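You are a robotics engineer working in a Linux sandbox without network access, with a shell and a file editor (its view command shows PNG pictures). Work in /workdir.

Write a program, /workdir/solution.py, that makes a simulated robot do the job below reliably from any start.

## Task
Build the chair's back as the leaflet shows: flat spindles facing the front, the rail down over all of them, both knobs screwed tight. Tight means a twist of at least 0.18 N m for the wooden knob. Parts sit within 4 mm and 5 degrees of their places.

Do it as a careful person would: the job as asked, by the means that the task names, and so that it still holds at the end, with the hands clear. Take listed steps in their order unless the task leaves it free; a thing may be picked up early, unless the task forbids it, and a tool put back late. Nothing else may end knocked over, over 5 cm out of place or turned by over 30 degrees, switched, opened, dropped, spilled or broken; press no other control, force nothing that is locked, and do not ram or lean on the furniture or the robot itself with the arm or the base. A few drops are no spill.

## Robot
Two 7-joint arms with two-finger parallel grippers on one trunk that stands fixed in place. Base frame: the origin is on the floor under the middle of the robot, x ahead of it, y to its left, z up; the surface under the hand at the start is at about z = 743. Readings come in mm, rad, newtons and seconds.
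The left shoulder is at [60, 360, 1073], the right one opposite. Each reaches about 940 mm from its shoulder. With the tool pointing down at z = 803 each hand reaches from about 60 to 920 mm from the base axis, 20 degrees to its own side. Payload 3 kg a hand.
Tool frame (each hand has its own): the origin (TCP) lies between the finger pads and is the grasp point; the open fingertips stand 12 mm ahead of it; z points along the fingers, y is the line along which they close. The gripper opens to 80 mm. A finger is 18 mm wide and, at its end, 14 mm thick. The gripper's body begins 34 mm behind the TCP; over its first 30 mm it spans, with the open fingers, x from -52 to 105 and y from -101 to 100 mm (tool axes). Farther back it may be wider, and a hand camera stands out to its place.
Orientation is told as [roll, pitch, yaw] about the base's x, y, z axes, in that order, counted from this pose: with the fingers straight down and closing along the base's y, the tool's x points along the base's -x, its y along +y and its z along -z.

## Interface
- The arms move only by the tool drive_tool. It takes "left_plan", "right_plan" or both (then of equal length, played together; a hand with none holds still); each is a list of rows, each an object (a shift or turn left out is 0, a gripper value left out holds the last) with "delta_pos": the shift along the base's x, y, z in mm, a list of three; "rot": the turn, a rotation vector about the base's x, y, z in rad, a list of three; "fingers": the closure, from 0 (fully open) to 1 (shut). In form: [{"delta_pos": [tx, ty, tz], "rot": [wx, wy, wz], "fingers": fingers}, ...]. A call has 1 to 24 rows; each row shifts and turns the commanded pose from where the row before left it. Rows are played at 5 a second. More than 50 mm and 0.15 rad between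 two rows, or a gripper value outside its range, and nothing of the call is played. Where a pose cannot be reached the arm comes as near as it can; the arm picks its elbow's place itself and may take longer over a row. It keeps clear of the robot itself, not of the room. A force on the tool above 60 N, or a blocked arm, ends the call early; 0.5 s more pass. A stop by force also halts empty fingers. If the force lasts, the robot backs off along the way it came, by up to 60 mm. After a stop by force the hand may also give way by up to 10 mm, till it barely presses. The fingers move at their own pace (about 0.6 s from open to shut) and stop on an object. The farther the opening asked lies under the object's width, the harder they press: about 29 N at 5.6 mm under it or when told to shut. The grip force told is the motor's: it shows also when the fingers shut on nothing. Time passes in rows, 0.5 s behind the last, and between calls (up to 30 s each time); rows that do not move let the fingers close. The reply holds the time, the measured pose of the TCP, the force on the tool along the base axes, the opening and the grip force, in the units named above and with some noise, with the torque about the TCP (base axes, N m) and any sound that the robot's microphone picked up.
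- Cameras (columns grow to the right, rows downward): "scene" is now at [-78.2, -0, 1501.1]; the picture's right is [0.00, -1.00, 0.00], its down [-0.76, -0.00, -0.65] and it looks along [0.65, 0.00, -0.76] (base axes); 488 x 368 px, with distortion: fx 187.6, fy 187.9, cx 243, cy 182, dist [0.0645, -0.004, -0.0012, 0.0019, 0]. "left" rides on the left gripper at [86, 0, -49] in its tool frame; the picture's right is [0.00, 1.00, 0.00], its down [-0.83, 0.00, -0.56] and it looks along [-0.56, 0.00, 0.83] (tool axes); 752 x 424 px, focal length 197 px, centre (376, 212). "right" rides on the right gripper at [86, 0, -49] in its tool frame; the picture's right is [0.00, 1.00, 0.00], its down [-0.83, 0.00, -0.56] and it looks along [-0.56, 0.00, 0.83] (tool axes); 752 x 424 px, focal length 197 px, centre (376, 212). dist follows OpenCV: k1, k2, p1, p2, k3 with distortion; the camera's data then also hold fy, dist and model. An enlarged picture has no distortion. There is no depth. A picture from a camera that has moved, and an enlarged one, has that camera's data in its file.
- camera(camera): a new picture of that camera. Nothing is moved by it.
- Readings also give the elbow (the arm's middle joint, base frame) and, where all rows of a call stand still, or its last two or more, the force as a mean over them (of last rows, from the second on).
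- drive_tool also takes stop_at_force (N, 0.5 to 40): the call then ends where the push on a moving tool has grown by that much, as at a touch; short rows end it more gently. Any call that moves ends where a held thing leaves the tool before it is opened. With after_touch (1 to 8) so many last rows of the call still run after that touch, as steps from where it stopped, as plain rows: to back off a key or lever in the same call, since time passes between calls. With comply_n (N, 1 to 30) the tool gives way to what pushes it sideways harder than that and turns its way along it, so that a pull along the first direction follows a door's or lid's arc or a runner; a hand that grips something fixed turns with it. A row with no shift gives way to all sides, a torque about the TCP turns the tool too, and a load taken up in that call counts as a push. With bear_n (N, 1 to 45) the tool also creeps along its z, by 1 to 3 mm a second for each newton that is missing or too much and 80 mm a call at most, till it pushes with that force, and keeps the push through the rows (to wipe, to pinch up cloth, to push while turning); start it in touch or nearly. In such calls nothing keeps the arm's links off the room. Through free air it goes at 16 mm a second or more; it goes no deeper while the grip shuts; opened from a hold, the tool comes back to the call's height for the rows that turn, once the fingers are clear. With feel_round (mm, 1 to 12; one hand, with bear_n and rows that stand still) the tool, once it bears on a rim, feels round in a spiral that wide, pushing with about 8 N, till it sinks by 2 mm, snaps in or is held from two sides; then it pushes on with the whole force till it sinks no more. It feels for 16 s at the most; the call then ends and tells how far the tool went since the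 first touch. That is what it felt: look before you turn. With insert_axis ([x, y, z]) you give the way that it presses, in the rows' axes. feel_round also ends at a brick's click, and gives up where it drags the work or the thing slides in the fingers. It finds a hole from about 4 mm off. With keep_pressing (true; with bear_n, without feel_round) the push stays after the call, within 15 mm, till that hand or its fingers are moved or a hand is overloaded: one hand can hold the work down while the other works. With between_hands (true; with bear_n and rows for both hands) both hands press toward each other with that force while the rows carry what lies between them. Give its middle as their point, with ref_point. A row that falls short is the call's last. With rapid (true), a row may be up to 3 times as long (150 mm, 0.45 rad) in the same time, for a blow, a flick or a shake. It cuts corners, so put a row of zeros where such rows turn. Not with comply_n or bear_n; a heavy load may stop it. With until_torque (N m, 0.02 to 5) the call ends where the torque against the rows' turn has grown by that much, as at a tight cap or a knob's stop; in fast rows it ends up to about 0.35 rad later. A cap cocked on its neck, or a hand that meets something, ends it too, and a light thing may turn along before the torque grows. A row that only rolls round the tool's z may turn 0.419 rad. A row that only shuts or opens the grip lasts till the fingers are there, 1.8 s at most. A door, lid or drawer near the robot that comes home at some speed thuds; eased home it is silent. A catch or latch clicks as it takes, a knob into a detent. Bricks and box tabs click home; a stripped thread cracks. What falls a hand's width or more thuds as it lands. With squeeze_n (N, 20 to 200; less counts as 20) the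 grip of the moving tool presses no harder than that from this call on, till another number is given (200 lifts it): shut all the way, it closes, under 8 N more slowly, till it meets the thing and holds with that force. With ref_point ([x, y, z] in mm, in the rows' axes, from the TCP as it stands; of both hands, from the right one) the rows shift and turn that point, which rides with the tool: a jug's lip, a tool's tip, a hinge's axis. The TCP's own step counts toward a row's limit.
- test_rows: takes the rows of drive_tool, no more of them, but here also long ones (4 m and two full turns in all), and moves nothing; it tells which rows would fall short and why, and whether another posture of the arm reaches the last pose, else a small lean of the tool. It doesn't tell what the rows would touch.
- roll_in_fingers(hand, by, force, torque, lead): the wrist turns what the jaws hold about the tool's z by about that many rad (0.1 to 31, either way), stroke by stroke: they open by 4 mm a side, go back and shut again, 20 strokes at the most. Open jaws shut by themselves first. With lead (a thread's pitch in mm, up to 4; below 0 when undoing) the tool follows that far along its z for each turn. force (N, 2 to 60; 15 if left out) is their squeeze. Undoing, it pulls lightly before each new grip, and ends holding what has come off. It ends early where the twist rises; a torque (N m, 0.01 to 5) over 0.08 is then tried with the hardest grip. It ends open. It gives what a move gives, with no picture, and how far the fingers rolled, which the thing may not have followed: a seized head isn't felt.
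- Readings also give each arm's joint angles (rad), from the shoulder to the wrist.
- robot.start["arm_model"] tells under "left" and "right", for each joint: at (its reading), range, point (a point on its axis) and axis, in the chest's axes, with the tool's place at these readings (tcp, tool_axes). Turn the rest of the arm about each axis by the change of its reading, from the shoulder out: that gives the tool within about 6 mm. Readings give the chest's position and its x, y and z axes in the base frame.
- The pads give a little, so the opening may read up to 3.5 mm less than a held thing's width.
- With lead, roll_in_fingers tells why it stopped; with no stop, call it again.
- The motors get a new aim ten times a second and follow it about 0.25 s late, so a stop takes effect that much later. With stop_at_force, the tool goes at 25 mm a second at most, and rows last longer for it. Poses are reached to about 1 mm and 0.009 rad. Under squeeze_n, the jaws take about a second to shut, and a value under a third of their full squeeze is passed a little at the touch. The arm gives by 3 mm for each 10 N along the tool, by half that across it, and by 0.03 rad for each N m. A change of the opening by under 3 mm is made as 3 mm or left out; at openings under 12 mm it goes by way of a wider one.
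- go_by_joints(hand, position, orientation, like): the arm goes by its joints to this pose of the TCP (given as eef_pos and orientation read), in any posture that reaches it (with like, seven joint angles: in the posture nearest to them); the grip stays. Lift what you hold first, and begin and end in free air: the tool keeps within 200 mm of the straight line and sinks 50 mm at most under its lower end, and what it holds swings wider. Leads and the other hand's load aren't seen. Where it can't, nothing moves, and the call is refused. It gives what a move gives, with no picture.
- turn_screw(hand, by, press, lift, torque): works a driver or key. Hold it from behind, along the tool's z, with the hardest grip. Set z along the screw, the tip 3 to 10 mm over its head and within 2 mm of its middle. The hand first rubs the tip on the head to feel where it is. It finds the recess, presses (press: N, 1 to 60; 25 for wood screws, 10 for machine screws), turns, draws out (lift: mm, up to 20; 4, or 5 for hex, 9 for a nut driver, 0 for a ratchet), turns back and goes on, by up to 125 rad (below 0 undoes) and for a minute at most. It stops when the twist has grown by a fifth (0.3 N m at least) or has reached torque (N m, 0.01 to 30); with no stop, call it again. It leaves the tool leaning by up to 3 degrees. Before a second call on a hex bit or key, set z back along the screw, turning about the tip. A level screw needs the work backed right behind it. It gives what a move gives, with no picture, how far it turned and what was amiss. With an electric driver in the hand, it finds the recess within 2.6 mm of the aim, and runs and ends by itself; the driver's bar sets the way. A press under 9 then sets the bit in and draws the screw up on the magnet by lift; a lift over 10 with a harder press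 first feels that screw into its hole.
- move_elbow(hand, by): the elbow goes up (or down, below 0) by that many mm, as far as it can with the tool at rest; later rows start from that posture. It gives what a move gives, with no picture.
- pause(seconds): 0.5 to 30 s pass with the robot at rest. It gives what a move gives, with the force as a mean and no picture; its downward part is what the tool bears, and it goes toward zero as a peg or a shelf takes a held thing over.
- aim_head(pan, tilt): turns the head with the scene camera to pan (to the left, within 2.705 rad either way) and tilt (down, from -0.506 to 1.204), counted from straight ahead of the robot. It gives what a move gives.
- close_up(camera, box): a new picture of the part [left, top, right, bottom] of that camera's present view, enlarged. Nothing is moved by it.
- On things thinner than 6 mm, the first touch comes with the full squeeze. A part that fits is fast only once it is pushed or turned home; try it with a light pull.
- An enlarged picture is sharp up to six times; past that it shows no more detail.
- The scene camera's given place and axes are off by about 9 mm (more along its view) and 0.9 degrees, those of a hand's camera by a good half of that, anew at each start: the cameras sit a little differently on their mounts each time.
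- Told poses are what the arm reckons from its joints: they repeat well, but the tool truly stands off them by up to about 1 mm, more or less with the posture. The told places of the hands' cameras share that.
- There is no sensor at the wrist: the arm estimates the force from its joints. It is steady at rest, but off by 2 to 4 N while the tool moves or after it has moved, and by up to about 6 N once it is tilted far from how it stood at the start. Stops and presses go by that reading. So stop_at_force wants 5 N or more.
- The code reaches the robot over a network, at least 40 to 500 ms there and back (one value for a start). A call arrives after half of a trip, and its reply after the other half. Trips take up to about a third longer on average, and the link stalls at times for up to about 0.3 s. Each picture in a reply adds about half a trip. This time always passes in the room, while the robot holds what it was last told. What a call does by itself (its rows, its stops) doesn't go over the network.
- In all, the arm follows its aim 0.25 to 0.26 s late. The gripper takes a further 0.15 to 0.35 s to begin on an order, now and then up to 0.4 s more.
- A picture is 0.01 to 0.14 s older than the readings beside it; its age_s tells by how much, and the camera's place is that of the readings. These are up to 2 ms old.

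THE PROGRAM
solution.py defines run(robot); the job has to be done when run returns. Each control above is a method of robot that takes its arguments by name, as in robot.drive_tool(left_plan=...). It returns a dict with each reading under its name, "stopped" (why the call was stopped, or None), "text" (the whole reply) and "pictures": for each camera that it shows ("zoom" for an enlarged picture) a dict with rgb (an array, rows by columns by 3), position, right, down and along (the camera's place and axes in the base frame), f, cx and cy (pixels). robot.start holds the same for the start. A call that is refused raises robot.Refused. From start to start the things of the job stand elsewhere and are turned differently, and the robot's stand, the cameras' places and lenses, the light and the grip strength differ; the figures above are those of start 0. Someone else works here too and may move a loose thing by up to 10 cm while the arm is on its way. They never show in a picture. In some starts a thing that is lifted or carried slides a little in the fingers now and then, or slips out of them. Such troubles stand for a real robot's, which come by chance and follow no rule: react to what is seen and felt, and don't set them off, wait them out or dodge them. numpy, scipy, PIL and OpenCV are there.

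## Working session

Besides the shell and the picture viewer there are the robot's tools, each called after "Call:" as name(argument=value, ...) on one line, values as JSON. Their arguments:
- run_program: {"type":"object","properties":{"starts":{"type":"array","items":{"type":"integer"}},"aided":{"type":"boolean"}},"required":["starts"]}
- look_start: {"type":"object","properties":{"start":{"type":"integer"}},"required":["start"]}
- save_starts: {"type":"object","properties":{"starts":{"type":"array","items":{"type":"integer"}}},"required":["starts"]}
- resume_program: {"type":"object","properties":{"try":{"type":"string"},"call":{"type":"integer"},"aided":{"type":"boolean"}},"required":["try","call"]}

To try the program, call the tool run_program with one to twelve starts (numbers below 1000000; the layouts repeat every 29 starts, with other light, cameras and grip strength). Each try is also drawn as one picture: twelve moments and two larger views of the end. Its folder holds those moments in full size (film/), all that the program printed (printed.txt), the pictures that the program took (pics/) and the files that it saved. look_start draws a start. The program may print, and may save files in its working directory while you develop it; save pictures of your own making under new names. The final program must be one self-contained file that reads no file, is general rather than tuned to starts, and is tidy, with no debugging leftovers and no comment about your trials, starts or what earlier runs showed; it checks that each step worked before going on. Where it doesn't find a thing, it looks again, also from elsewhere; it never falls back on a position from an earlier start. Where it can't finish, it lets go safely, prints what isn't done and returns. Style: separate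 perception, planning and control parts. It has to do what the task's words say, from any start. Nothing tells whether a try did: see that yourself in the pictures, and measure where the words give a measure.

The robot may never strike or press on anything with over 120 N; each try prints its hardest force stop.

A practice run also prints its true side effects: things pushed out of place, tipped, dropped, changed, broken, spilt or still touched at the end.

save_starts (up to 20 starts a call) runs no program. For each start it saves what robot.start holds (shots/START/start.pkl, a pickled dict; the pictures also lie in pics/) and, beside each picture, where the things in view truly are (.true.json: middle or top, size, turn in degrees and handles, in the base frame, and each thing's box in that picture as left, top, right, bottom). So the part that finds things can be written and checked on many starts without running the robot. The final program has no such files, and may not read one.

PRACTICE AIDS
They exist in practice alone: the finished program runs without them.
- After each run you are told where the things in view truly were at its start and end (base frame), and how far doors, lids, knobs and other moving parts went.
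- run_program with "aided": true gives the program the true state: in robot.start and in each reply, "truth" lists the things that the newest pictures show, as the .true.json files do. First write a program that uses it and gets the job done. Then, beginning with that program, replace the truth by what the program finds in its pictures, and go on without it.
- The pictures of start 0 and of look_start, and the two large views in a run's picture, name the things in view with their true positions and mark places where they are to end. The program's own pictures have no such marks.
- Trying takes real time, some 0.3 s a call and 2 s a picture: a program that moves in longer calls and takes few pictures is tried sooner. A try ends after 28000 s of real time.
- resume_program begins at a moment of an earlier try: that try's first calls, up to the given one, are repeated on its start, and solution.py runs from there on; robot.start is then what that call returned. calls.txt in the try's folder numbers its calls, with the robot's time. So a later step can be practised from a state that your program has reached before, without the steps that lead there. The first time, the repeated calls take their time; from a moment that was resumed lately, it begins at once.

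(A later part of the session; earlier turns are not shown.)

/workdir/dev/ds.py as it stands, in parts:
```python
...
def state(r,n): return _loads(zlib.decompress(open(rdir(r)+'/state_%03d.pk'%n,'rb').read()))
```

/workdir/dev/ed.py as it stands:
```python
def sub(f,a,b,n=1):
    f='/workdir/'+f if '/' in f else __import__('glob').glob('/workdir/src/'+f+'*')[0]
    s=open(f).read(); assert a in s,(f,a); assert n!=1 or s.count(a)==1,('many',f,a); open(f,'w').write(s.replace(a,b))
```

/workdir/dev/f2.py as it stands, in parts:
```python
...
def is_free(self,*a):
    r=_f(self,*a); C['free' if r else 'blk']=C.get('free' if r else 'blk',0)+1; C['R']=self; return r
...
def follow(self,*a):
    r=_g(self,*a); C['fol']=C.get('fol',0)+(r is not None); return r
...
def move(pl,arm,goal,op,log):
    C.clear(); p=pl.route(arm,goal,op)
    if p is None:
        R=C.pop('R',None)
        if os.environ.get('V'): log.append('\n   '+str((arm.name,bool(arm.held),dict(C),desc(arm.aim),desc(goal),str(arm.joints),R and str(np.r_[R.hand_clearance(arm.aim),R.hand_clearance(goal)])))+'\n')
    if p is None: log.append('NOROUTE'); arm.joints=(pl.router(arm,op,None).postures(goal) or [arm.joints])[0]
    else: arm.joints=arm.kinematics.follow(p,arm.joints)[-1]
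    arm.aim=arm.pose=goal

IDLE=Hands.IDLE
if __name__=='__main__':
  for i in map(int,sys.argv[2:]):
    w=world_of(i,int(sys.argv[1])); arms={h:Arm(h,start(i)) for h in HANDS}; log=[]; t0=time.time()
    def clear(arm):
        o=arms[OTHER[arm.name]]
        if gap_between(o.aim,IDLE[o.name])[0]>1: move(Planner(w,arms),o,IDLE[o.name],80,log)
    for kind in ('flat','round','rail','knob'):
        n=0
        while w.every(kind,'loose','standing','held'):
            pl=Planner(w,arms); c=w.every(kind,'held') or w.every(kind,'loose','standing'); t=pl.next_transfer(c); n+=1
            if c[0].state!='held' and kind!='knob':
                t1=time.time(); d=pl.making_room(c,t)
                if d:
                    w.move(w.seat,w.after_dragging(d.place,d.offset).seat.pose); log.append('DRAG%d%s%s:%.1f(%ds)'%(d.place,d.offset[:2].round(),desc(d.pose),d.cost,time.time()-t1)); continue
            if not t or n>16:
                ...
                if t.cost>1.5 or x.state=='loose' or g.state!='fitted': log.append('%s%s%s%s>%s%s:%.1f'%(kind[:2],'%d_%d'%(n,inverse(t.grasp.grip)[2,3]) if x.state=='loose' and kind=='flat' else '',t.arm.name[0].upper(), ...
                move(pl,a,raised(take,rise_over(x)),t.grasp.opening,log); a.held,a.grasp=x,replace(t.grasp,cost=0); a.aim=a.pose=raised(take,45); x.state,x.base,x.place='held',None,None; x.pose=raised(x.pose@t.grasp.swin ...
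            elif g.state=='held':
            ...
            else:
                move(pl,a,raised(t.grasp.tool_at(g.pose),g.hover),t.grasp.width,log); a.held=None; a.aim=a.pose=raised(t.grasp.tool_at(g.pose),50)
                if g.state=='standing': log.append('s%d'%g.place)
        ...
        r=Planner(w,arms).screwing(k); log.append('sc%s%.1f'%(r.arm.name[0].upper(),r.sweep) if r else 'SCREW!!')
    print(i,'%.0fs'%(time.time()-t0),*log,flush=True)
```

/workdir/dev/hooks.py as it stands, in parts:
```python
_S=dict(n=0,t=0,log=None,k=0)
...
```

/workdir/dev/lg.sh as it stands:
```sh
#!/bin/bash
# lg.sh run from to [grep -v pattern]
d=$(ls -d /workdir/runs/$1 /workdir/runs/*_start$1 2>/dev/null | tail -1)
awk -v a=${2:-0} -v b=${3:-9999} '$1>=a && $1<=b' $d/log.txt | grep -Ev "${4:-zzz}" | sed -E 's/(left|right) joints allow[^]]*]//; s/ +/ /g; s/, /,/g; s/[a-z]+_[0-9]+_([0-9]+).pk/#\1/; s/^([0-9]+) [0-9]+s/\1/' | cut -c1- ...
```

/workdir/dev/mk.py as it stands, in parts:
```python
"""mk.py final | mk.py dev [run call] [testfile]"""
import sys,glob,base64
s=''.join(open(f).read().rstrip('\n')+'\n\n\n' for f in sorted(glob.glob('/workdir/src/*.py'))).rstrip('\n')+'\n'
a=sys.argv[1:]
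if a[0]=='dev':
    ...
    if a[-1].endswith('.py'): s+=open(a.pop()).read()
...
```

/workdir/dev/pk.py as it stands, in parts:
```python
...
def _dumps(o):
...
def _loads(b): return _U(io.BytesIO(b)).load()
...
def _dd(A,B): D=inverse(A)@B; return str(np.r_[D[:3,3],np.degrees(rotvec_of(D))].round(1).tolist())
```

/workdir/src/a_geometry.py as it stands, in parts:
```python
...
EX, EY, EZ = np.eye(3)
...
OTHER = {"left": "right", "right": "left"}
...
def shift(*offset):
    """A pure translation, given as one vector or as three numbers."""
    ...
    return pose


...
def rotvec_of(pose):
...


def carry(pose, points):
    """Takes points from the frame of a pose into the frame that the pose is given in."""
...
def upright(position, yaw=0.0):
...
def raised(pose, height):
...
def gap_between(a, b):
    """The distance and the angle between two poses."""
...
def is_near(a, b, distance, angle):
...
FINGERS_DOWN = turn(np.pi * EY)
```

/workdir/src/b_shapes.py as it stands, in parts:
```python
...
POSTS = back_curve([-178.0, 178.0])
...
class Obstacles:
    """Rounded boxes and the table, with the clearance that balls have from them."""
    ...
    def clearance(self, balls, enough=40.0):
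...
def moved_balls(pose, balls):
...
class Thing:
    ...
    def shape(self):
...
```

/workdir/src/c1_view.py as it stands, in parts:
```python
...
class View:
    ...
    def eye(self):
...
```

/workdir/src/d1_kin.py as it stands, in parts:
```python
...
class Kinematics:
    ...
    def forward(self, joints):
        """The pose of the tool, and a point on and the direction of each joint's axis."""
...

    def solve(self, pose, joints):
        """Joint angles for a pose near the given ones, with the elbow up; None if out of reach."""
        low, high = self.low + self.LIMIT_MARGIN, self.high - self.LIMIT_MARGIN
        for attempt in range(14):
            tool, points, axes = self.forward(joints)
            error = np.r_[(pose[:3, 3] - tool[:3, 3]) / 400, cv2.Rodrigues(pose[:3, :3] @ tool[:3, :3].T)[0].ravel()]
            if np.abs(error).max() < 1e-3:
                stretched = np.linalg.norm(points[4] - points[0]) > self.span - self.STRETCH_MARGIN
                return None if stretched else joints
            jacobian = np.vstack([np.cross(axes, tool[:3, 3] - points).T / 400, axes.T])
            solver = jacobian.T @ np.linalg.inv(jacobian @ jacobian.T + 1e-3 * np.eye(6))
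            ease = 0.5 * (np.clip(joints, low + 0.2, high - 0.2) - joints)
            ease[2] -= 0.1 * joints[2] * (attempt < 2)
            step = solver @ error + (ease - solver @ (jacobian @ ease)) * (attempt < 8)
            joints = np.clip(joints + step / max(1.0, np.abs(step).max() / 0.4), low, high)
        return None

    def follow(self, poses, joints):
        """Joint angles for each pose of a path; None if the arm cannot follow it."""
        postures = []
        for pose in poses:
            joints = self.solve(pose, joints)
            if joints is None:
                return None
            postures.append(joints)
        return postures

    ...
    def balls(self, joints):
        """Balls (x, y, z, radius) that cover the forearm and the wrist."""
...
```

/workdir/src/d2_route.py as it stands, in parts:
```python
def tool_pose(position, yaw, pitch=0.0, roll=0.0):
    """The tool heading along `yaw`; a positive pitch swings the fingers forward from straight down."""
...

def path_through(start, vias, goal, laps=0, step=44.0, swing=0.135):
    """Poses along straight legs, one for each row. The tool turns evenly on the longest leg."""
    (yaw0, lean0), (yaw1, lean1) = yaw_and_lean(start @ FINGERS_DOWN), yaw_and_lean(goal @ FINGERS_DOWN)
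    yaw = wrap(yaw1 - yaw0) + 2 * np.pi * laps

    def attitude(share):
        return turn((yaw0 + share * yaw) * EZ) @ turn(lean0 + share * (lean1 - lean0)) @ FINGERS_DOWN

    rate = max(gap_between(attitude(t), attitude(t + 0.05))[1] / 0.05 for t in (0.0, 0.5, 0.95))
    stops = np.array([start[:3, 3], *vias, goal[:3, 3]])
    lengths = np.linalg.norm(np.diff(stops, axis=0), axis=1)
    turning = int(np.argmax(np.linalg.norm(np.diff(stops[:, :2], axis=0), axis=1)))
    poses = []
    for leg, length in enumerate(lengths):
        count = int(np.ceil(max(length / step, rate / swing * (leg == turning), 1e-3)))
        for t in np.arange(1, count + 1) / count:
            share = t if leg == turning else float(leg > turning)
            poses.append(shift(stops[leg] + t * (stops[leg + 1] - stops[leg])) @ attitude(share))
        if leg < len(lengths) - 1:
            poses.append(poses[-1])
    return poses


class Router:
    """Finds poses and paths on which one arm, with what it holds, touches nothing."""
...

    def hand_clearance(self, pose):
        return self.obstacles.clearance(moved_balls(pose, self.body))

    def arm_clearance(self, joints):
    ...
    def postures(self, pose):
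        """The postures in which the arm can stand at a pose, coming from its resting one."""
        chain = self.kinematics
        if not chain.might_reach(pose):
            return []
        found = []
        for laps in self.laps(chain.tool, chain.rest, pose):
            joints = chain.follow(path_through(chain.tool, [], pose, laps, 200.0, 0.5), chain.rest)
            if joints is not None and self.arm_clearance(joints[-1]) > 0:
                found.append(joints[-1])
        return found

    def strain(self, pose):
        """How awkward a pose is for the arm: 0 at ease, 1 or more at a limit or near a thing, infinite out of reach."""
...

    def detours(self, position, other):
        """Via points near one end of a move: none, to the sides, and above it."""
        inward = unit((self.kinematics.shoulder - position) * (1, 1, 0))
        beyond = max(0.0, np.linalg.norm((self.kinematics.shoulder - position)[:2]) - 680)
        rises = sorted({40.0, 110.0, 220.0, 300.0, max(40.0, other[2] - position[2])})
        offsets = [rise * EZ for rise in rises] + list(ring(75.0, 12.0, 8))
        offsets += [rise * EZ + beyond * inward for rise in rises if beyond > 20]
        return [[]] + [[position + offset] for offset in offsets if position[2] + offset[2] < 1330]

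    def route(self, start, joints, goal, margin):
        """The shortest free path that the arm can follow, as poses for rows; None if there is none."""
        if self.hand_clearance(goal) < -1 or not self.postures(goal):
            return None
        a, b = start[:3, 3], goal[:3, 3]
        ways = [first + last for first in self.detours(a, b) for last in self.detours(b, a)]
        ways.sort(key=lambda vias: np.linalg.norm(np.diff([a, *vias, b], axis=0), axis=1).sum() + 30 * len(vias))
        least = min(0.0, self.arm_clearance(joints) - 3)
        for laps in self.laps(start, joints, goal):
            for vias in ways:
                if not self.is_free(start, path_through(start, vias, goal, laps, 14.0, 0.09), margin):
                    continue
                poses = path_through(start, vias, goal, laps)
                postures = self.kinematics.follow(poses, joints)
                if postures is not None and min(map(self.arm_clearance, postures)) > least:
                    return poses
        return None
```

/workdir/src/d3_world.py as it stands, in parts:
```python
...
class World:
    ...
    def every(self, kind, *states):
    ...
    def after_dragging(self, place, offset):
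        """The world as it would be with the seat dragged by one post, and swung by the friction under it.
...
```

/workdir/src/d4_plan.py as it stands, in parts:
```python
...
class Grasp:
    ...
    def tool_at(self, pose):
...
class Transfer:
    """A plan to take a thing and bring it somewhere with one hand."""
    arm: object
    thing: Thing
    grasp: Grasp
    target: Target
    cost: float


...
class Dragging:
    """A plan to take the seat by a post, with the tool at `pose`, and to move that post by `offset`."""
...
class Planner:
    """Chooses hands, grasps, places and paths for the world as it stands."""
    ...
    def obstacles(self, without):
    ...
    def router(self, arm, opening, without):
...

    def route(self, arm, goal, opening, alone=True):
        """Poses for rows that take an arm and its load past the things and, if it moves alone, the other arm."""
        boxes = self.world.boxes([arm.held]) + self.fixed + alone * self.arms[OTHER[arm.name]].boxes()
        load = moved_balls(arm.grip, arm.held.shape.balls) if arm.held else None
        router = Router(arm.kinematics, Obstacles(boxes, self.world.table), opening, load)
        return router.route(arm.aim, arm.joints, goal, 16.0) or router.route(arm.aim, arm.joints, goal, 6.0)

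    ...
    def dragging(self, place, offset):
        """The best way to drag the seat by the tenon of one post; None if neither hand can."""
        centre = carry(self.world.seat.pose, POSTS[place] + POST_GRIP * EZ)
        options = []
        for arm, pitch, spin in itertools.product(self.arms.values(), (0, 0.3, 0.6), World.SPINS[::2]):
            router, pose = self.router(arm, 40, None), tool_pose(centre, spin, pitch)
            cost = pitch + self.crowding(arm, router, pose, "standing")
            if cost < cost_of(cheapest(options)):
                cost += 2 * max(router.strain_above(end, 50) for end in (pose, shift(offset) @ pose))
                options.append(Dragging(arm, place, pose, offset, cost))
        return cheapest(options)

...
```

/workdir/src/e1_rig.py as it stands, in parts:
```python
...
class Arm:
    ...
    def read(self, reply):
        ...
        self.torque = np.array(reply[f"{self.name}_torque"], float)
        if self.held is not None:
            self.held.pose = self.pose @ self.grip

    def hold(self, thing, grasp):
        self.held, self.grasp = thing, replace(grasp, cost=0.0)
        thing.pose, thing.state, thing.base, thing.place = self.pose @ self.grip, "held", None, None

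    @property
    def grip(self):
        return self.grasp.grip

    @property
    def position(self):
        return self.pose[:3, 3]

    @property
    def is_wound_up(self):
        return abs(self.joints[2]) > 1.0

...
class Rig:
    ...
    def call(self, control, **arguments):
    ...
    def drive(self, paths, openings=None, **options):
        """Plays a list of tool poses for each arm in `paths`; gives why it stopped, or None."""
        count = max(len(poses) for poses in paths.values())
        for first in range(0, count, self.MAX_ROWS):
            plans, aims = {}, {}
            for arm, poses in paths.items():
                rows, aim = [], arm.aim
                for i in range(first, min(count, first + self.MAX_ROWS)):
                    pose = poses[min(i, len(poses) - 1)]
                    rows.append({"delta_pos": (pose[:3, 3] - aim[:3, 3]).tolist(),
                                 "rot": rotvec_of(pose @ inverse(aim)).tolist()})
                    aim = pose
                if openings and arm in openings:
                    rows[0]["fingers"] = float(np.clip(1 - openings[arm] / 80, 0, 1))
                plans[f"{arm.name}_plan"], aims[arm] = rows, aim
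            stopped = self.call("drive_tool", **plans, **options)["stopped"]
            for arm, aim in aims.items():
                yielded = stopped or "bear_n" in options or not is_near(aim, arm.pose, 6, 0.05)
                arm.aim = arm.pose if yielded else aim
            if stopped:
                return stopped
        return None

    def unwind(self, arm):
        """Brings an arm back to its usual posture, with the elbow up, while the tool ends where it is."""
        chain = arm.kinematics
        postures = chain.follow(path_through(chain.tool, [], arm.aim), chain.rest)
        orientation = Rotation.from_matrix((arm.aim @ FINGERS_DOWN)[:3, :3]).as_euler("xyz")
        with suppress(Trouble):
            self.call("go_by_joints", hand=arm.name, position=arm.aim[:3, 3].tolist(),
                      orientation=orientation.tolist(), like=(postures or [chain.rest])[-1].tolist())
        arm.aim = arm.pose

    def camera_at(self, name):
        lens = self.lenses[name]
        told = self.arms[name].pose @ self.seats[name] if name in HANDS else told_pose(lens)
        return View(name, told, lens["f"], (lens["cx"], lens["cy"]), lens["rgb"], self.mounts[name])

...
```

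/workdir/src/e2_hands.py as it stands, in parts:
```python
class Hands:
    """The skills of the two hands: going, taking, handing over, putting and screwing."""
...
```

```bash
cd /workdir && chmod +x dev/*.sh; dev/lg.sh 016_start12 260 300 | cut -c1-250; grep -h "leant\|blocked" runs/01*/log.txt | cut -c1-220 | sed -E 's/ +/ /g; s/, /,/g'; dev/lg.sh 016_start9 274 395 "follow|there|sel" | cut -c1-150
```

```text
263 locate flat True 0.85/75 [1.1,-0.9,-0.0,-0.2,-0.2,0.8] #50
263 TAKE left rail loose None None [429,264,765,-178,0,0] at 23 w 26.0
267 locate rail True 0.85/221 [0.9,0.0,0.1,0.0,0.0,-0.1] #51
268 . l[432,267,806,-178,0,0] z805.5 o50.0 F[1,-1,1] T0.02 the left forearm leant on something,up to 113 N stops so far: 1 stopped in row 5 (left hand): the arm was blocked; the commanded po
269 . l[430,263,935,-178,0,0] z935.1 o50.0 F[0,-2,0] T-0.02 stops so far: 1
269 TROUBLE the left hand has missed the top rail
270 . l[421,598,1231,-63,0,-23] z1230.9 o80.0 F[2,-2,1] T0.09 stops so far: 1
280 follow True 0.72/1929 [-9.0,-0.9,0.7,0.0,0.0,1.2]
281 . l[440,318,1250,0,0,0] z1250.2 o80.0 F[0,-2,1] T0.07 r[440,-320,1249,0,0,0] z1249.4 o80.0 F[-1,0,1] T0.1 stops so far: 1
289 follow True 0.69/3245 [0.1,-0.5,-0.4,0.0,0.0,-0.0]
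289 locate block True 0.91/1745 [-0.7,0.1,0.6,0.0,0.0,0.1] OV
289 locate knob True 0.92/1008 [0.0,-0.0,0.3,0.0,0.0,0.0] OV
289 locate knob True 0.91/894 [-0.1,-0.1,0.2,0.0,0.0,0.0] OV
289 locate rail True 0.85/1406 [-1.0,-0.0,0.1,0.0,0.0,0.1] OV
289 stock None missing [] sel bll rof6 rof4 rof2 knl knl ral flf5 flf1 flf3 rof0 #52 5cpu
289 se[299.0,-46.1,776.3,90.7,0.0] bl[425.9,-311.0,776.3,3.8,0.0] kn[491.6,413.0,742.1,0.0,0.0] kn[373.9,369.2,741.7,0.0,0.0] ra[428.8,263.5,741.7,2.1,0.0]
289 TAKE right flat standing seat 3 [299,-46,929,122,0,0] at 177 w 9.0
290 . l[421,598,1231,-63,0,-23] z1230.8 o80.0 F[1,-3,1] T0.2 stops so far: 1
291 . r[298,-47,979,122,0,0] z979.2 o30.0 F[-1,-1,1] T0.14 stops so far: 1
293 locate flat True 0.92/90 [0.3,0.0,-0.1,-0.1,-0.0,-0.3] #53
293 TAKE left flat standing seat 5 [308,42,929,-75,0,0] at 177 w 9.0
294 . r[418,-600,1229,63,0,-23] z1229.1 o80.0 F[0,-2,2] T0.16 stops so far: 1
295 . l[307,41,980,-76,0,0] z979.9 o30.4 F[0,-2,0] T-0.02 stops so far: 1
297 locate flat True 0.88/89 [0.6,0.1,-0.3,-0.0,-0.4,-0.2] #54
297 TAKE right flat standing seat 1 [311,-134,929,76,0,16] at 177 w 9.0
298 . l[421,599,1231,-63,0,-23] z1230.7 o80.0 F[0,-2,1] T0.25 stops so far: 1
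299 . r[309,-135,978,76,0,16] z978.2 o30.2 F[-1,-1,1] T0.21 stops so far: 1
268 336s . l[432,267,806,-178,0,0] z805.5 o50.0 F[1,-1,1] T0.02 the left forearm leant on something,up to 113 N stops so far: 1 stopped in row 5 (left hand): the arm was blocked; the commanded pose is now the meas
274 PUT left rail fitted 0 [527,2,941,-4,0,0] 940.8
279 inhand rail True 0.68/396 [3.1,0.9,-0.4,0.1,0.3,-0.8] 3 #55
281 . stop l[528,1,974,-4,0,0] z973.6 o26.2 F[-1,-3,-1] T0.06 stopped in row 4 (left hand): the force on the tool changed by as much as was asked; the
282 . bear feel inse l[529,-1,941,-6,0,0] z941.0 o26.2 F[4,5,4] T-0.01 the left tool went since the first touch: [-0.8,-2.2,-0.7]
282 lower rail True [0.5,3.1,-0.3,-0.2,-0.0,-2.1]
283 . l[529,-1,941,-6,0,0] z941.2 o50.1 F[0,1,1] T0.01 
286 locate rail True 0.80/142 [-6.4,2.9,0.6,0.0,0.0,0.2] #56
286 -> standing [532.7,-1.7,918.4,175.8,0.0]
286 TAKE left rail standing seat 0 [533,-2,941,-4,0,0] at 23 w 26.0
287 . l[530,-4,988,-4,0,0] z988.1 o50.1 F[-1,0,0] T-0.05 
289 locate rail True 0.80/141 [-1.9,-0.3,0.0,0.0,0.0,0.1] #57
291 . stop l[532,-4,939,-4,0,0] z938.7 o50.1 F[0,0,1] T0.06 
292 TROUBLE the left hand has missed the top rail
312 locate block True 0.89/1592 [0.9,-0.0,0.3,0.0,0.0,0.2] OV
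312 locate knob True 0.90/919 [-0.2,0.4,-0.0,0.0,0.0,0.0] OV
312 locate knob True 0.90/755 [-0.1,0.4,-0.2,0.0,0.0,0.0] OV
312 se[530.7,-0.9,769.0,175.5,0.0] bl[451.4,-91.6,768.9,168.5,0.0] kn[513.9,611.2,734.3,0.0,0.0] kn[541.6,659.3,734.3,0.0,0.0]
312 TAKE right rail standing seat 0 [539,-4,943,-4,0,0] at 23 w 26.0
316 locate rail True 0.79/141 [7.8,-2.5,-0.7,0.0,0.0,0.2] #59
316 TAKE left knob loose None None [514,611,753,-75,0,0] at 18 w 30.0
320 locate knob True 0.95/168 [0.5,-0.2,0.7,0.0,0.0,0.0] #60
322 . stop l[512,608,750,-74,0,0] z750.3 o51.1 F[1,0,1] T-0.03 
323 TROUBLE the left hand has missed the knob
343 locate block True 0.82/1583 [0.3,0.4,0.4,0.0,0.0,-0.0] OV
343 locate knob True 0.90/921 [-0.1,0.2,-0.9,0.0,0.0,0.0] OV
343 locate knob True 0.90/749 [0.4,0.0,-0.1,0.0,0.0,0.0] OV
343 se[530.7,-1.3,769.2,175.4,0.0] bl[451.0,-91.9,769.3,168.5,0.0] kn[514.3,611.2,734.1,0.0,0.0] kn[542.0,659.3,734.1,0.0,0.0]
343 TAKE left knob loose None None [514,611,753,15,0,0] at 18 w 30.0
347 locate knob True 0.94/167 [-0.4,-0.5,1.4,0.0,0.0,0.0] #62
349 . stop l[511,608,751,15,0,0] z750.6 o51.1 F[0,1,0] T-0.03 
350 TROUBLE the left hand has missed the knob
370 locate block True 0.87/1582 [-0.3,-0.3,-0.2,0.0,0.0,-0.0] OV
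370 locate knob True 0.90/917 [0.0,0.2,-1.2,0.0,0.0,0.0] OV
370 locate knob True 0.89/737 [-0.4,-0.4,0.1,0.0,0.0,0.0] OV
370 se[530.7,-1.0,769.1,175.5,0.0] bl[451.3,-91.7,769.1,168.5,0.0] kn[513.9,610.9,734.3,0.0,0.0] kn[541.6,658.9,734.2,0.0,0.0]
370 TAKE left knob loose None None [542,659,753,-75,0,0] at 18 w 30.0
374 locate knob True 0.89/167 [0.3,1.6,1.5,0.0,0.0,0.0] #64
376 . stop l[540,659,751,-74,0,0] z750.7 o51.1 F[0,0,1] T0.03 
377 TROUBLE the left hand has missed the knob
```

```bash
cd /workdir && cat > dev/h1.py <<'E'
__name__='x'
exec(open('/workdir/dev/f2.py').read())
j=state('016_start12',269); a=j.arms['left']; pl=Planner(j.world,j.arms); rail=j.world.every('rail')[0]
R=pl.router(a,50,rail); k=a.kinematics
print(a.joints,R.postures(a.aim))
for z in (935,806,765):
    P=raised(a.aim,z-935); q=k.follow(path_through(a.aim,[],P),a.joints)[-1]; q2=R.postures(P)
    print(z,q,R.arm_clearance(q),q2,[R.arm_clearance(x) for x in q2], R.strain(P))
    print(np.array([R.obstacles.clearance(b[None],200) for b in k.balls(q)]))
print(carry(j.world.seat.pose,POSTS+199*EZ))
E
python3 dev/h1.py; ls runs/016_start12 | grep -v "\.pk"; ls runs/016_start12/film runs/016_start12/pics | head -30; sed -n 266,270p runs/016_start12/calls.txt | cut -c1-200; cat runs/016_start12/printed.txt
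```

```text
[ 1.14 -0.42 -0.96  2.73 -0.51  0.73 -2.48] [array([ 0.25, -0.26,  0.01,  2.76,  0.  ,  0.64, -2.85])]
935 [ 1.11 -0.4  -0.92  2.74 -0.5   0.72 -2.49] 40.0 [array([ 0.25, -0.26,  0.01,  2.76,  0.  ,  0.64, -2.85])] [40.0] 0.0
[146.81 133.53 167.9  200.   159.97 147.12 135.3  122.98 114.7  114.63 126.93 150.7  177.45]
806 [ 1.1   0.24 -0.7   2.73  0.62  0.27 -3.3 ] -6.650522446284315 [array([ 0.05,  0.17,  0.17,  2.76, -0.14,  0.21, -2.75])] [np.float64(28.265132783791422)] 0.0
[143.38  91.76  97.58 114.63  50.9   18.45  -6.65  49.96  98.47 138.61 141.58 149.8  175.73]
765 [ 0.85  0.38 -0.4   2.67  0.87  0.19 -3.5 ] -15.42123812220173 [array([ 0.06,  0.33,  0.11,  2.72, -0.37,  0.1 , -2.58])] [np.float64(38.903796233686556)] 0.0
[141.9   85.29  92.27  98.56  26.56  -3.57 -15.42  16.75  59.73  96.43 141.1  160.71 182.93]
[[ 337.23 -215.56  975.08]
 [ 340.11  140.43  975.08]]
calls.txt
film
film.png
log.txt
pics
printed.txt
solution.py
runs/016_start12/film:
00_0s.png
01_23s.png
02_81s.png
03_104s.png
04_139s.png
05_176s.png
06_236s.png
07_293s.png
08_381s.png
09_473s.png
10_618s.png
11_753s.png

runs/016_start12/pics:
000_left.json
000_left.png
000_right.json
000_right.png
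000_scene.json
000_scene.png
002_zoom.json
002_zoom.png
003_zoom.json
003_zoom.png
004_zoom.json
004_zoom.png
005_zoom.json
005_zoom.png
008_zoom.json
266 333.9 s close_up
267 334.0 s close_up
268 336.2 s drive_tool
269 337.8 s drive_tool
270 342.4 s drive_tool
Looking again: the flat spindle has slipped out of the right hand.
Looking again: the flat spindle has slipped out of the right hand.
Looking again: the round spindle has slipped out of the right hand.
Looking again: the left hand has missed the top rail.
Looking again: the knob has not come tight.
The chair's back is built.
```

```bash
cd /workdir && cat > dev/test_ik.py <<'E'
def _test(job):
    R=job.rig; rng=np.random.default_rng(int(abs(R.arms['left'].position[1])*10)); D=[]; L,Rr=R.arms['left'],R.arms['right']
    R.drive({Rr:path_through(Rr.aim,[],Hands.IDLE['right'])}); arm=L; k=arm.kinematics
    router=Router(k,Obstacles([],0),80)
    n=0
    while n<16:
        r=rng.uniform(380,700); b=rng.uniform(-0.9,0.5)
        g=tool_pose((60+r*np.cos(b),360+r*np.sin(b),rng.uniform(1090,1200)),rng.uniform(-3,3),rng.choice([0,0,0.3,-0.3]))
        if n%4==3: g=Hands.IDLE['left']
        if router.strain(g)>0.5: continue
        for laps in router.laps(arm.aim,arm.joints,g)[:1]:
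            P=path_through(arm.aim,[],g,laps); n+=1
            for i in range(0,len(P),6):
                q=arm.joints; a=arm.aim; t=_S['t']; R.drive({arm:P[i:i+6]}); D.append(('rows',q,[a]+P[i:i+6],arm.joints,arm.pose,_S['t']-t))
            if abs(arm.joints[2])>0.5:
                q=arm.joints; t=_S['t']; p=arm.pose
                try:
                    if n%2: R.call('move_elbow',hand='left',by=150)
                    else: R.unwind(arm)
                except Trouble as e: print(e)
                print('elbow' if n%2 else 'joints',q.round(2).tolist(),arm.joints.round(2).tolist(),'%.1fs'%(_S['t']-t),_dd(p,arm.pose))
    open('ik.pk','wb').write(_dumps((D,k)))
    job.wind_up=lambda:0
E
python3 dev/mk.py dev dev/test_ik.py
```

```text
2388 lines
```

Call:
run_program(starts=[0,1])

```text
start 0: the program ran to its end; ended at 77 s after 44 calls; force stops 0; side effects: none; picture: runs/019_start0/film.png
truly, at the start (base frame, mm): chair seat middle [500.0, -1.0, 860.0], turned 5.0 degrees; round spindle middle [462.0, -317.0, 847.0], turned -77.0 degrees; flat spindle middle [649.0, -274.0, 847.0], turned -101.0 degrees; round spindle middle [509.0, -306.0, 847.0], turned -77.0 degrees; flat spindle middle [696.0, -264.0, 847.0], turned -77.0 degrees; round spindle middle [555.0, -296.0, 847.0], turned -77.0 degrees; flat spindle middle [743.0, -253.0, 847.0], turned -53.0 degrees; round spindle middle [602.0, -285.0, 847.0], turned -77.0 degrees; top rail middle [503.0, 271.0, 761.0], turned 2.0 degrees; wooden knob middle [389.0, 404.0, 757.0], turned 12.0 degrees; wooden knob middle [613.0, 407.0, 757.0], turned -67.0 degrees; spindle block middle [602.0, -285.0, 760.0], turned 13.0 degrees; leaflet middle [844.0, 435.0, 876.0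], turned -90.0 degrees
truly, at the end (base frame, mm): chair seat middle [500.0, -1.0, 860.0], turned 5.0 degrees; round spindle middle [462.0, -317.0, 847.0], turned -77.0 degrees; flat spindle middle [649.0, -274.0, 847.0], turned -101.0 degrees; round spindle middle [509.0, -306.0, 847.0], turned -77.0 degrees; flat spindle middle [696.0, -264.0, 847.0], turned -77.0 degrees; round spindle middle [555.0, -296.0, 847.0], turned -77.0 degrees; flat spindle middle [743.0, -253.0, 847.0], turned -53.0 degrees; round spindle middle [602.0, -285.0, 847.0], turned -77.0 degrees; top rail middle [503.0, 271.0, 761.0], turned 2.0 degrees; wooden knob middle [389.0, 404.0, 757.0], turned 12.0 degrees; wooden knob middle [613.0, 407.0, 757.0], turned -67.0 degrees
elbow [-0.26, 0.44, 0.68, 1.41, -0.0, 1.53, 1.09] [-0.02, 0.38, 0.36, 1.41, 0.12, 1.54, 1.01] 1.3s [0.2, -0.2, -0.1, 0.1, -0.0, 0.2]
joints [0.16, -0.5, -0.72, 2.06, 0.08, 1.49, -1.61] [-0.1, -0.42, -0.53, 2.06, 0.19, 1.5, -1.71] 1.2s [-1.4, 0.3, 2.6, -0.1, 0.1, -0.1]

start 1: the program ran to its end; ended at 95 s after 56 calls; force stops 0; side effects: none; picture: runs/019_start1/film.png
truly, at the start (base frame, mm): chair seat middle [617.0, -65.0, 859.0], turned -95.0 degrees; round spindle middle [547.0, -385.0, 847.0], turned -83.0 degrees; flat spindle middle [738.0, -363.0, 847.0], turned -107.0 degrees; round spindle middle [595.0, -379.0, 847.0], turned -83.0 degrees; flat spindle middle [785.0, -357.0, 847.0], turned -83.0 degrees; round spindle middle [642.0, -374.0, 847.0], turned -83.0 degrees; flat spindle middle [833.0, -351.0, 847.0], turned -59.0 degrees; round spindle middle [690.0, -368.0, 847.0], turned -83.0 degrees; top rail middle [643.0, 241.0, 761.0], turned -1.0 degrees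; wooden knob middle [569.0, 361.0, 757.0], turned -80.0 degrees; wooden knob middle [702.0, 333.0, 757.0], turned -90.0 degrees; spindle block middle [690.0, -368.0, 760.0], turned 7.0 degrees
truly, at the end (base frame, mm): chair seat middle [617.0, -65.0, 859.0], turned -95.0 degrees; round spindle middle [547.0, -385.0, 847.0], turned -83.0 degrees; flat spindle middle [738.0, -363.0, 847.0], turned -107.0 degrees; round spindle middle [595.0, -379.0, 847.0], turned -83.0 degrees; flat spindle middle [785.0, -357.0, 847.0], turned -83.0 degrees; round spindle middle [642.0, -374.0, 847.0], turned -83.0 degrees; flat spindle middle [833.0, -351.0, 847.0], turned -59.0 degrees; round spindle middle [690.0, -368.0, 847.0], turned -83.0 degrees; top rail middle [643.0, 241.0, 761.0], turned -1.0 degrees; wooden knob middle [569.0, 361.0, 757.0], turned -80.0 degrees; wooden knob middle [702.0, 333.0, 757.0], turned -90.0 degrees
joints [-0.06, -0.44, -0.57, 2.07, 0.17, 1.49, -1.69] [-0.06, -0.44, -0.57, 2.06, 0.17, 1.49, -1.69] 0.9s [-1.2, 1.1, -0.8, -0.0, 0.1, 0.2]
joints [0.41, -0.65, -0.88, 2.06, -0.08, 1.49, -1.46] [-0.04, -0.44, -0.59, 2.06, 0.16, 1.5, -1.69] 1.6s [-0.2, 0.8, -0.4, -0.3, 0.3, 0.1]
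elbow [0.24, -0.46, 0.55, 2.28, 0.25, 1.26, -0.77] [0.41, -0.42, 0.41, 2.29, 0.17, 1.25, -0.7] 1.1s [0.3, -0.3, 0.2, -0.1, 0.1, 0.1]
joints [0.18, -0.52, -0.74, 2.06, 0.06, 1.49, -1.6] [-0.03, -0.44, -0.59, 2.06, 0.16, 1.5, -1.69] 1.8s [1.2, 1.8, 0.4, -0.1, 0.2, 0.0]
joints [0.64, -0.87, -0.96, 2.06, -0.3, 1.53, -1.26] [-0.03, -0.44, -0.59, 2.06, 0.16, 1.5, -1.69] 1.9s [0.9, 3.6, -1.4, 0.1, 0.1, 0.0]
```

```bash
cd /workdir && cat > dev/h3.py <<'E'
exec(open('/workdir/dev/ds.py').read())
Ds=[_loads(open(f'runs/019_start{s}/ik.pk','rb').read()) for s in (0,1)]
def J(k,q):
    t,p,a=k.forward(q); return t,np.vstack([np.cross(a,t[:3,3]-p).T/400,a.T]),p
def sim(k,q,P,W=np.ones(7),pull=0,ref=None):
    for a,b in zip(P,P[1:]):
        for pose in path_through(a,[],b,0,12,0.04):
            for it in range(2):
                t,j,_=J(k,q); e=np.r_[(pose[:3,3]-t[:3,3])/400,rotvec_of(pose@inverse(t))]
                S=(j*W).T@inverse((j*W)@j.T+1e-4*np.eye(6)); q=q+S@e
        if pull: d=pull*(ref-q); q=q+d-S@(j@d)
    return q
rows=[]
for D,k in Ds:
    for _,q,P,q1,p1,dt in D:
        m=sim(k,q,P); t,j,p=J(k,q1); n=np.linalg.svd(j)[2][-1]; n*=np.sign((J(k,q1+.01*n)[2][3]-p[3])@np.cross(EZ,p[4]-p[0]))
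        old=k.follow(P[1:],q); nom=k.follow(path_through(k.tool,[],P[-1]),k.rest)
        rows.append((n@(q1-m), n@(q1-old[-1]) if old else 9))
        if len(rows)%3==0: print(q1,'%d %.1fs'%(len(P)-1,dt),'minnorm err %.2f old %.2f'%rows[-1],'to rest %.2f'%(n@(k.rest-q1)))
print(np.sqrt((np.array(rows)**2).mean(0)))
E
python3 dev/h3.py
```

```text
[ 0.19 -0.33 -0.08  2.19 -0.02  1.28 -2.13] 5 1.5s minnorm err 0.00 old 0.01 to rest 0.33
[-0.29 -0.17  0.02  2.07 -0.03  1.3  -0.46] 6 1.8s minnorm err 0.01 old 0.02 to rest 0.38
[-0.36 -0.38 -0.34  2.05  0.27  1.52 -1.8 ] 6 1.8s minnorm err -0.05 old 0.09 to rest 0.63
[-0.04 -0.1   0.26  1.97  0.03  1.27 -1.65] 6 1.7s minnorm err 0.01 old -0.09 to rest 0.42
[-0.02 -0.38  0.18  2.21  0.07  1.31 -2.53] 6 1.8s minnorm err 0.03 old -0.03 to rest 0.86
[-0.45 -0.37  0.35  2.3   0.14  1.19 -0.75] 4 1.4s minnorm err -0.03 old -0.11 to rest 0.93
[-0.4   0.12  0.63  1.72  0.02  1.47  0.56] 6 2.5s minnorm err -0.04 old 0.28 to rest -0.81
[-0.1   0.2   0.49  1.61 -0.23  1.62 -0.48] 6 1.8s minnorm err -0.01 old 0.31 to rest -0.45
[ 0.12 -0.49  0.03  2.41  0.01  0.92 -3.13] 6 1.9s minnorm err -0.03 old -0.11 to rest 1.03
[ 0.25 -0.31  0.02  2.02  0.07  1.75 -2.96] 6 1.9s minnorm err 0.01 old -0.06 to rest 0.48
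[-0.35 -0.36 -0.35  2.04  0.27  1.53 -1.79] 4 1.4s minnorm err 0.01 old 0.14 to rest 0.60
[ 0.18  0.22 -0.02  1.61  0.11  1.3  -1.42] 6 2.6s minnorm err 0.02 old 0.03 to rest 0.27
[-0.07 -0.53 -0.21  2.36 -0.1   1.29 -0.41] 2 1.0s minnorm err -0.00 old 0.04 to rest 0.14
[ 0.2  -0.03  0.13  1.96  0.04  1.13 -0.47] 6 1.8s minnorm err -0.00 old -0.05 to rest -0.00
[ 0.24  0.46  0.29  1.12  0.09  1.78 -2.33] 4 1.4s minnorm err 0.01 old 0.13 to rest 0.36
[ 0.44 -0.02  0.38  1.98 -0.01  1.12  0.28] 6 1.8s minnorm err -0.00 old -0.23 to rest -0.01
[ 0.5  -0.2   0.28  2.19  0.07  1.14 -0.87] 6 1.7s minnorm err -0.00 old -0.12 to rest 0.03
[ 0.67 -0.39 -0.02  2.36 -0.01  1.18 -2.81] 2 1.0s minnorm err 0.00 old -0.00 to rest 0.23
[-0.06 -0.44 -0.57  2.07  0.17  1.49 -1.69] 6 1.7s minnorm err 0.01 old 0.28 to rest 0.30
[ 0.3  -0.31 -0.12  2.18  0.15  1.26 -1.49] 6 1.8s minnorm err 0.00 old 0.14 to rest 0.07
[ 0.1  -0.33 -0.06  2.31 -0.02  1.15  0.39] 6 1.8s minnorm err -0.01 old -0.03 to rest -0.10
[ 0.28 -0.65 -0.74  2.2  -0.1   1.33 -1.2 ] 6 1.7s minnorm err -0.02 old 0.31 to rest -0.10
[ 0.02 -0.52  0.46  2.36  0.23  1.25 -0.27] 5 1.6s minnorm err -0.00 old -0.12 to rest 0.60
[-0.26 -0.33  0.45  2.26  0.2   1.38  0.24] 6 1.7s minnorm err -0.05 old -0.28 to rest 0.59
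[ 0.27 -0.81 -0.06  2.53  0.12  1.34 -1.09] 6 1.8s minnorm err 0.02 old -0.07 to rest 0.39
[ 0.11 -0.28 -0.21  2.17  0.1   1.2  -1.27] 6 2.7s minnorm err 0.00 old 0.22 to rest 0.08
[ 0.17  0.05  0.    1.85 -0.12  1.06 -2.56] 6 2.5s minnorm err 0.00 old 0.00 to rest 0.16
[ 0.26 -0.    0.16  1.8  -0.19  1.37 -1.39] 6 1.8s minnorm err -0.00 old -0.08 to rest -0.04
[ 0.38 -0.13  0.39  1.91  0.06  1.35  1.27] 6 1.8s minnorm err 0.00 old -0.14 to rest -0.03
[ 0.47 -0.89 -0.63  2.36 -0.25  1.33 -0.74] 6 1.7s minnorm err 0.01 old 0.17 to rest -0.40
[0.02 0.15]
```

```bash
cd /workdir && cp -r src src_016 && cat > /tmp/e.py <<'E'
import sys; sys.path.insert(0,'/workdir/dev')
from ed import sub
# kinematics
sub('d1','''    def solve(self, pose, joints):
        """Joint angles for a pose near the given ones, with the elbow up; None if out of reach."""
''','''    def solve(self, pose, joints, righting):
        """Joint angles for a pose; None if out of reach. Like the robot, it changes the given ones as little as
        it can and keeps off their limits. `righting`, from 0 to 1, also draws the elbow upright."""
''')
sub('d1','''low + 0.2, high - 0.2) - joints)
            ease[2] -= 0.1 * joints[2] * (attempt < 2)
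''','''low + 0.25, high - 0.25) - joints)
            ease[2] -= righting * joints[2] * (attempt < 3)
''')
sub('d1','def follow(self, poses, joints):','def follow(self, poses, joints, righting=0.0):')
sub('d1','self.solve(pose, joints)','self.solve(pose, joints, righting)')
# paths
sub('d2','''def path_through(start, vias, goal, laps=0, step=44.0, swing=0.135):
    """Poses along straight legs, one for each row. The tool turns evenly on the longest leg."""''',
'''def path_through(start, vias, goal, laps=0, step=44.0, swing=0.135, sink=13.0):
    """Poses along straight legs, one for each row. The tool turns evenly on the longest leg, and sinks slowly."""''')
sub('d2','''    lengths = np.linalg.norm(np.diff(stops, axis=0), axis=1)
    turning = int(np.argmax(np.linalg.norm(np.diff(stops[:, :2], axis=0), axis=1)))
    poses = []
    for leg, length in enumerate(lengths):
        count = int(np.ceil(max(length / step, rate / swing * (leg == turning), 1e-3)))
        for t in np.arange(1, count + 1) / count:
            share = t if leg == turning else float(leg > turning)
            poses.append(shift(stops[leg] + t * (stops[leg + 1] - stops[leg])) @ attitude(share))
        if leg < len(lengths) - 1:
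            poses.append(poses[-1])
''','''    legs = np.diff(stops, axis=0)
    turning = int(np.argmax(np.linalg.norm(legs[:, :2], axis=1)))
    poses = []
    for i, leg in enumerate(legs):
        count = int(np.ceil(max(np.linalg.norm(leg) / step, -leg[2] / sink, rate / swing * (i == turning), 1e-3)))
        for t in np.arange(1, count + 1) / count:
            poses.append(shift(stops[i] + t * leg) @ attitude(t if i == turning else float(i > turning)))
        if i < len(legs) - 1:
            poses.append(poses[-1])
''')
sub('d2','''    def hand_clearance(self, pose):
        return self.obstacles.clearance(moved_balls(pose, self.body))
''','''    def hand_clearance(self, pose, enough=40.0):
        return self.obstacles.clearance(moved_balls(pose, self.body), enough)
''')
sub('d2','''"""The postures in which the arm can stand at a pose, coming from its resting one."""''','''"""The postures, with the elbow upright, in which the arm can stand at a pose."""''')
sub('d2','laps, 200.0, 0.5), chain.rest)','laps, 200.0, 0.5, 200.0), chain.rest, 1.0)')
sub('d2','''        least = min(0.0, self.arm_clearance(joints) - 3)
        for laps in self.laps(start, joints, goal):
            for vias in ways:
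                if not self.is_free(start, path_through(start, vias, goal, laps, 14.0, 0.09), margin):
                    continue
                poses = path_through(start, vias, goal, laps)
                postures = self.kinematics.follow(poses, joints)
                if postures is not None and min(map(self.arm_clearance, postures)) > least:
                    return poses
        return None
''','''        for laps, vias in itertools.product(self.laps(start, joints, goal), ways):
            if self.is_free(start, path_through(start, vias, goal, laps, 14.0, 0.09), margin):
                poses = path_through(start, vias, goal, laps)
                if self.posture_after(poses, joints) is not None:
                    return poses
        return None

    def righting(self, pose, joints):
        """A pose at or above the given one where the arm has room to right its elbow, and the posture for that."""
        for spot in (raised(pose, rise) for rise in (0, 60, 150, 250, 350)):
            before = self.posture_after(path_through(pose, [], spot), joints)
            for after in self.postures(spot) if before is not None else ():
                postures = np.linspace(before, after, 11)
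                tools = [self.kinematics.forward(posture)[0] for posture in postures]
                room = 5 + max(gap_between(tool, spot)[0] + 200 * gap_between(tool, spot)[1] for tool in tools) / 2
                free = all(self.hand_clearance(tool, room + 1) > room for tool in tools)
                if free and abs(after - before)[6] < np.pi and min(map(self.arm_clearance, postures)) > 0:
                    return spot, after
        return None
''')
sub('d2','''    def detours(self''','''    def posture_after(self, poses, joints):
        """The joint angles at the end of a path; None if the arm cannot follow it, or would touch something."""
        postures = self.kinematics.follow(poses, joints)
        least = min(0.0, self.arm_clearance(joints) - 3)
        return postures[-1] if postures and min(map(self.arm_clearance, postures)) > least else None

    def detours(self''')
sub('d4','''    def route(self, arm, goal, opening, alone=True):
        """Poses for rows that take an arm and its load past the things and, if it moves alone, the other arm."""
        boxes = self.world.boxes([arm.held]) + self.fixed + alone * self.arms[OTHER[arm.name]].boxes()
        load = moved_balls(arm.grip, arm.held.shape.balls) if arm.held else None
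        router = Router(arm.kinematics, Obstacles(boxes, self.world.table), opening, load)
''','''    def pilot(self, arm, opening=0.0, alone=True):
        """A router for an arm with its load, past the things and, if it moves alone, past the other arm."""
        boxes = self.world.boxes([arm.held]) + self.fixed + alone * self.arms[OTHER[arm.name]].boxes()
        load = moved_balls(arm.grip, arm.held.shape.balls) if arm.held else None
        return Router(arm.kinematics, Obstacles(boxes, self.world.table), max(opening, arm.opening), load)

    def route(self, arm, goal, opening, alone=True):
        """Poses for rows that take an arm to a goal, well clear of everything if that can be."""
        router = self.pilot(arm, opening, alone)
''')
sub('d4','''    arm: object
    place: int
    pose: np.ndarray''','''    arm: object
    pose: np.ndarray''')
sub('d4','Dragging(arm, place, pose','Dragging(arm, pose')
# rig
sub('e1','''    @property
    def is_wound_up(self):
        return abs(self.joints[2]) > 1.0
''','''    @property
    def elbow_lean(self):
        return abs(self.joints[2])
''')
sub('e1','not is_near(aim, arm.pose, 6, 0.05)','not is_near(aim, arm.pose, 2.2, 0.018)')
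s=open('/workdir/src/e1_rig.py').read()
a=s.index('    def unwind'); b=s.index('    def camera_at')
s=s[:a]+'''    def take_posture(self, arm, joints):
        """Brings an arm into another posture, while the tool ends where it is."""
        orientation = Rotation.from_matrix((arm.aim @ FINGERS_DOWN)[:3, :3]).as_euler("xyz")
        with suppress(Trouble):
            self.call("go_by_joints", hand=arm.name, position=arm.aim[:3, 3].tolist(),
                      orientation=orientation.tolist(), like=joints.tolist())
        arm.aim = arm.pose

'''+s[b:]
open('/workdir/src/e1_rig.py','w').write(s)
# offline harness
sub('dev/f2.py','''    arm.aim=arm.pose=goal

''','''    arm.aim=arm.pose=goal
    if arm.elbow_lean>0.3:
        arm.opening=op; r=pl.pilot(arm,op).righting(goal,arm.joints); N[0]+=1
        if not r: log.append('NORIGHT%.1f'%arm.joints[2])
        else:
            rise=r[0][2,3]-goal[2,3]
            q=arm.kinematics.follow(path_through(r[0],[],goal),r[1])
            if rise or arm.elbow_lean>1 or abs(r[1][2])>0.3: log.append('(%.1f^%d>%.1f)'%(arm.joints[2],rise,q[-1][2] if q else 9))
            if q: arm.joints=q[-1]
N=[0]
def descend(pl,arm,goal,log):
    R=pl.pilot(arm); q=arm.kinematics.follow(path_through(arm.aim,[],goal),arm.joints)
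    if not q: log.append('NODESC')
    elif min(map(R.arm_clearance,q))<15: log.append('CLOSE%.0f'%min(map(R.arm_clearance,q)))
    up=q and arm.kinematics.follow(path_through(goal,[],raised(goal,45)),q[-1])
    if up: arm.joints=up[-1]
''')
sub('dev/f2.py',"t.grasp.opening,log); a.held","t.grasp.opening,log); descend(pl,a,take,log); a.opening=t.grasp.width; a.held")
sub('dev/f2.py',"t.grasp.width,log); a.held=None;","t.grasp.width,log); descend(pl,a,t.grasp.tool_at(g.pose),log); a.opening=t.grasp.opening; a.held=None;")
sub('dev/f2.py',"w.move(w.seat,w.after_dragging(d.place,d.offset).seat.pose); log.append('DRAG%d%s%s:%.1f(%ds)'%(d.place,","place=int(carry(inverse(w.seat.pose),d.pose[:3,3])[0]>0); w.move(w.seat,w.after_dragging(place,d.offset).seat.pose); log.append('DRAG%d%s%s:%.1f(%ds)'%(place,")
sub('dev/f2.py',"print(i,'%.0fs'%(time.time()-t0),*log,flush=True)","print(i,'%.0fs'%(time.time()-t0),N,*log,flush=True); N[0]=0")
E
python3 /tmp/e.py; cat dev/par.sh; (python3 dev/f2.py 0 12 23 7 & python3 dev/f2.py 0 1 4 9; wait)
```

```text
#!/bin/bash
# par.sh script firstargs -- runs on even/odd layouts
export OMP_NUM_THREADS=1 OPENBLAS_NUM_THREADS=1
timeout 560 python3 "$@" $(seq 0 2 28) > /tmp/a.txt 2>&1 & timeout 560 python3 "$@" $(seq 1 2 28) > /tmp/b.txt 2>&1; wait; cat /tmp/a.txt /tmp/b.txt | sort -n -s
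1 14s [7] raL>l:3.7 raRp2>0:0.7 knL>0:0.3 knL>l:3.3 knR>1:0.5 scR1.9 scL1.9
12 20s [18] fl1_19Rp3>h:2.9 (1.1^60>0.1) (0.9^60>0.0) roLp3>6:2.4 raLp2>0:1.5 (1.1^0>0.0) knL>1:0.4 knLp3>0:2.1 scR1.9 scL1.9
4 18s [10] (-0.8^0>-0.3) fl3_48Rp3>h:2.2 (-0.6^0>-0.3) roL>0:1.5 (0.9^59>0.0) raL>0:0.7 knL>0:0.3 knLp3>1:2.6 scR1.9 scL1.9
23 18s [14] fl1_48Rp3>h:2.3 NORIGHT1.7 (2.2^250>-0.1) (1.3^60>0.0) raL>0:2.3 knL>1:0.3 knLp3>0:2.4 scL1.9 scR1.9
7 17s [8] fl5_47Rp5>h:4.0 roRp3>2:2.0 roLp3>0:2.7 (0.7^60>0.0) (-0.4^60>0.0) raL>0:1.0 knL>0:0.4 knLp5>1:2.8 scR1.9 scL1.9
9 51s [14] DRAG0[ -0. -43.][707  71 942 -90   0   0   0]:0.2(14s) fl6_20Lp2>h:5.6 CLOSE14 NORIGHT1.7 (2.2^0>-0.2) (1.5^60>0.0) raL>0:0.6 knL>1:0.7 knL>0:0.7 scL1.9 scL1.9
```

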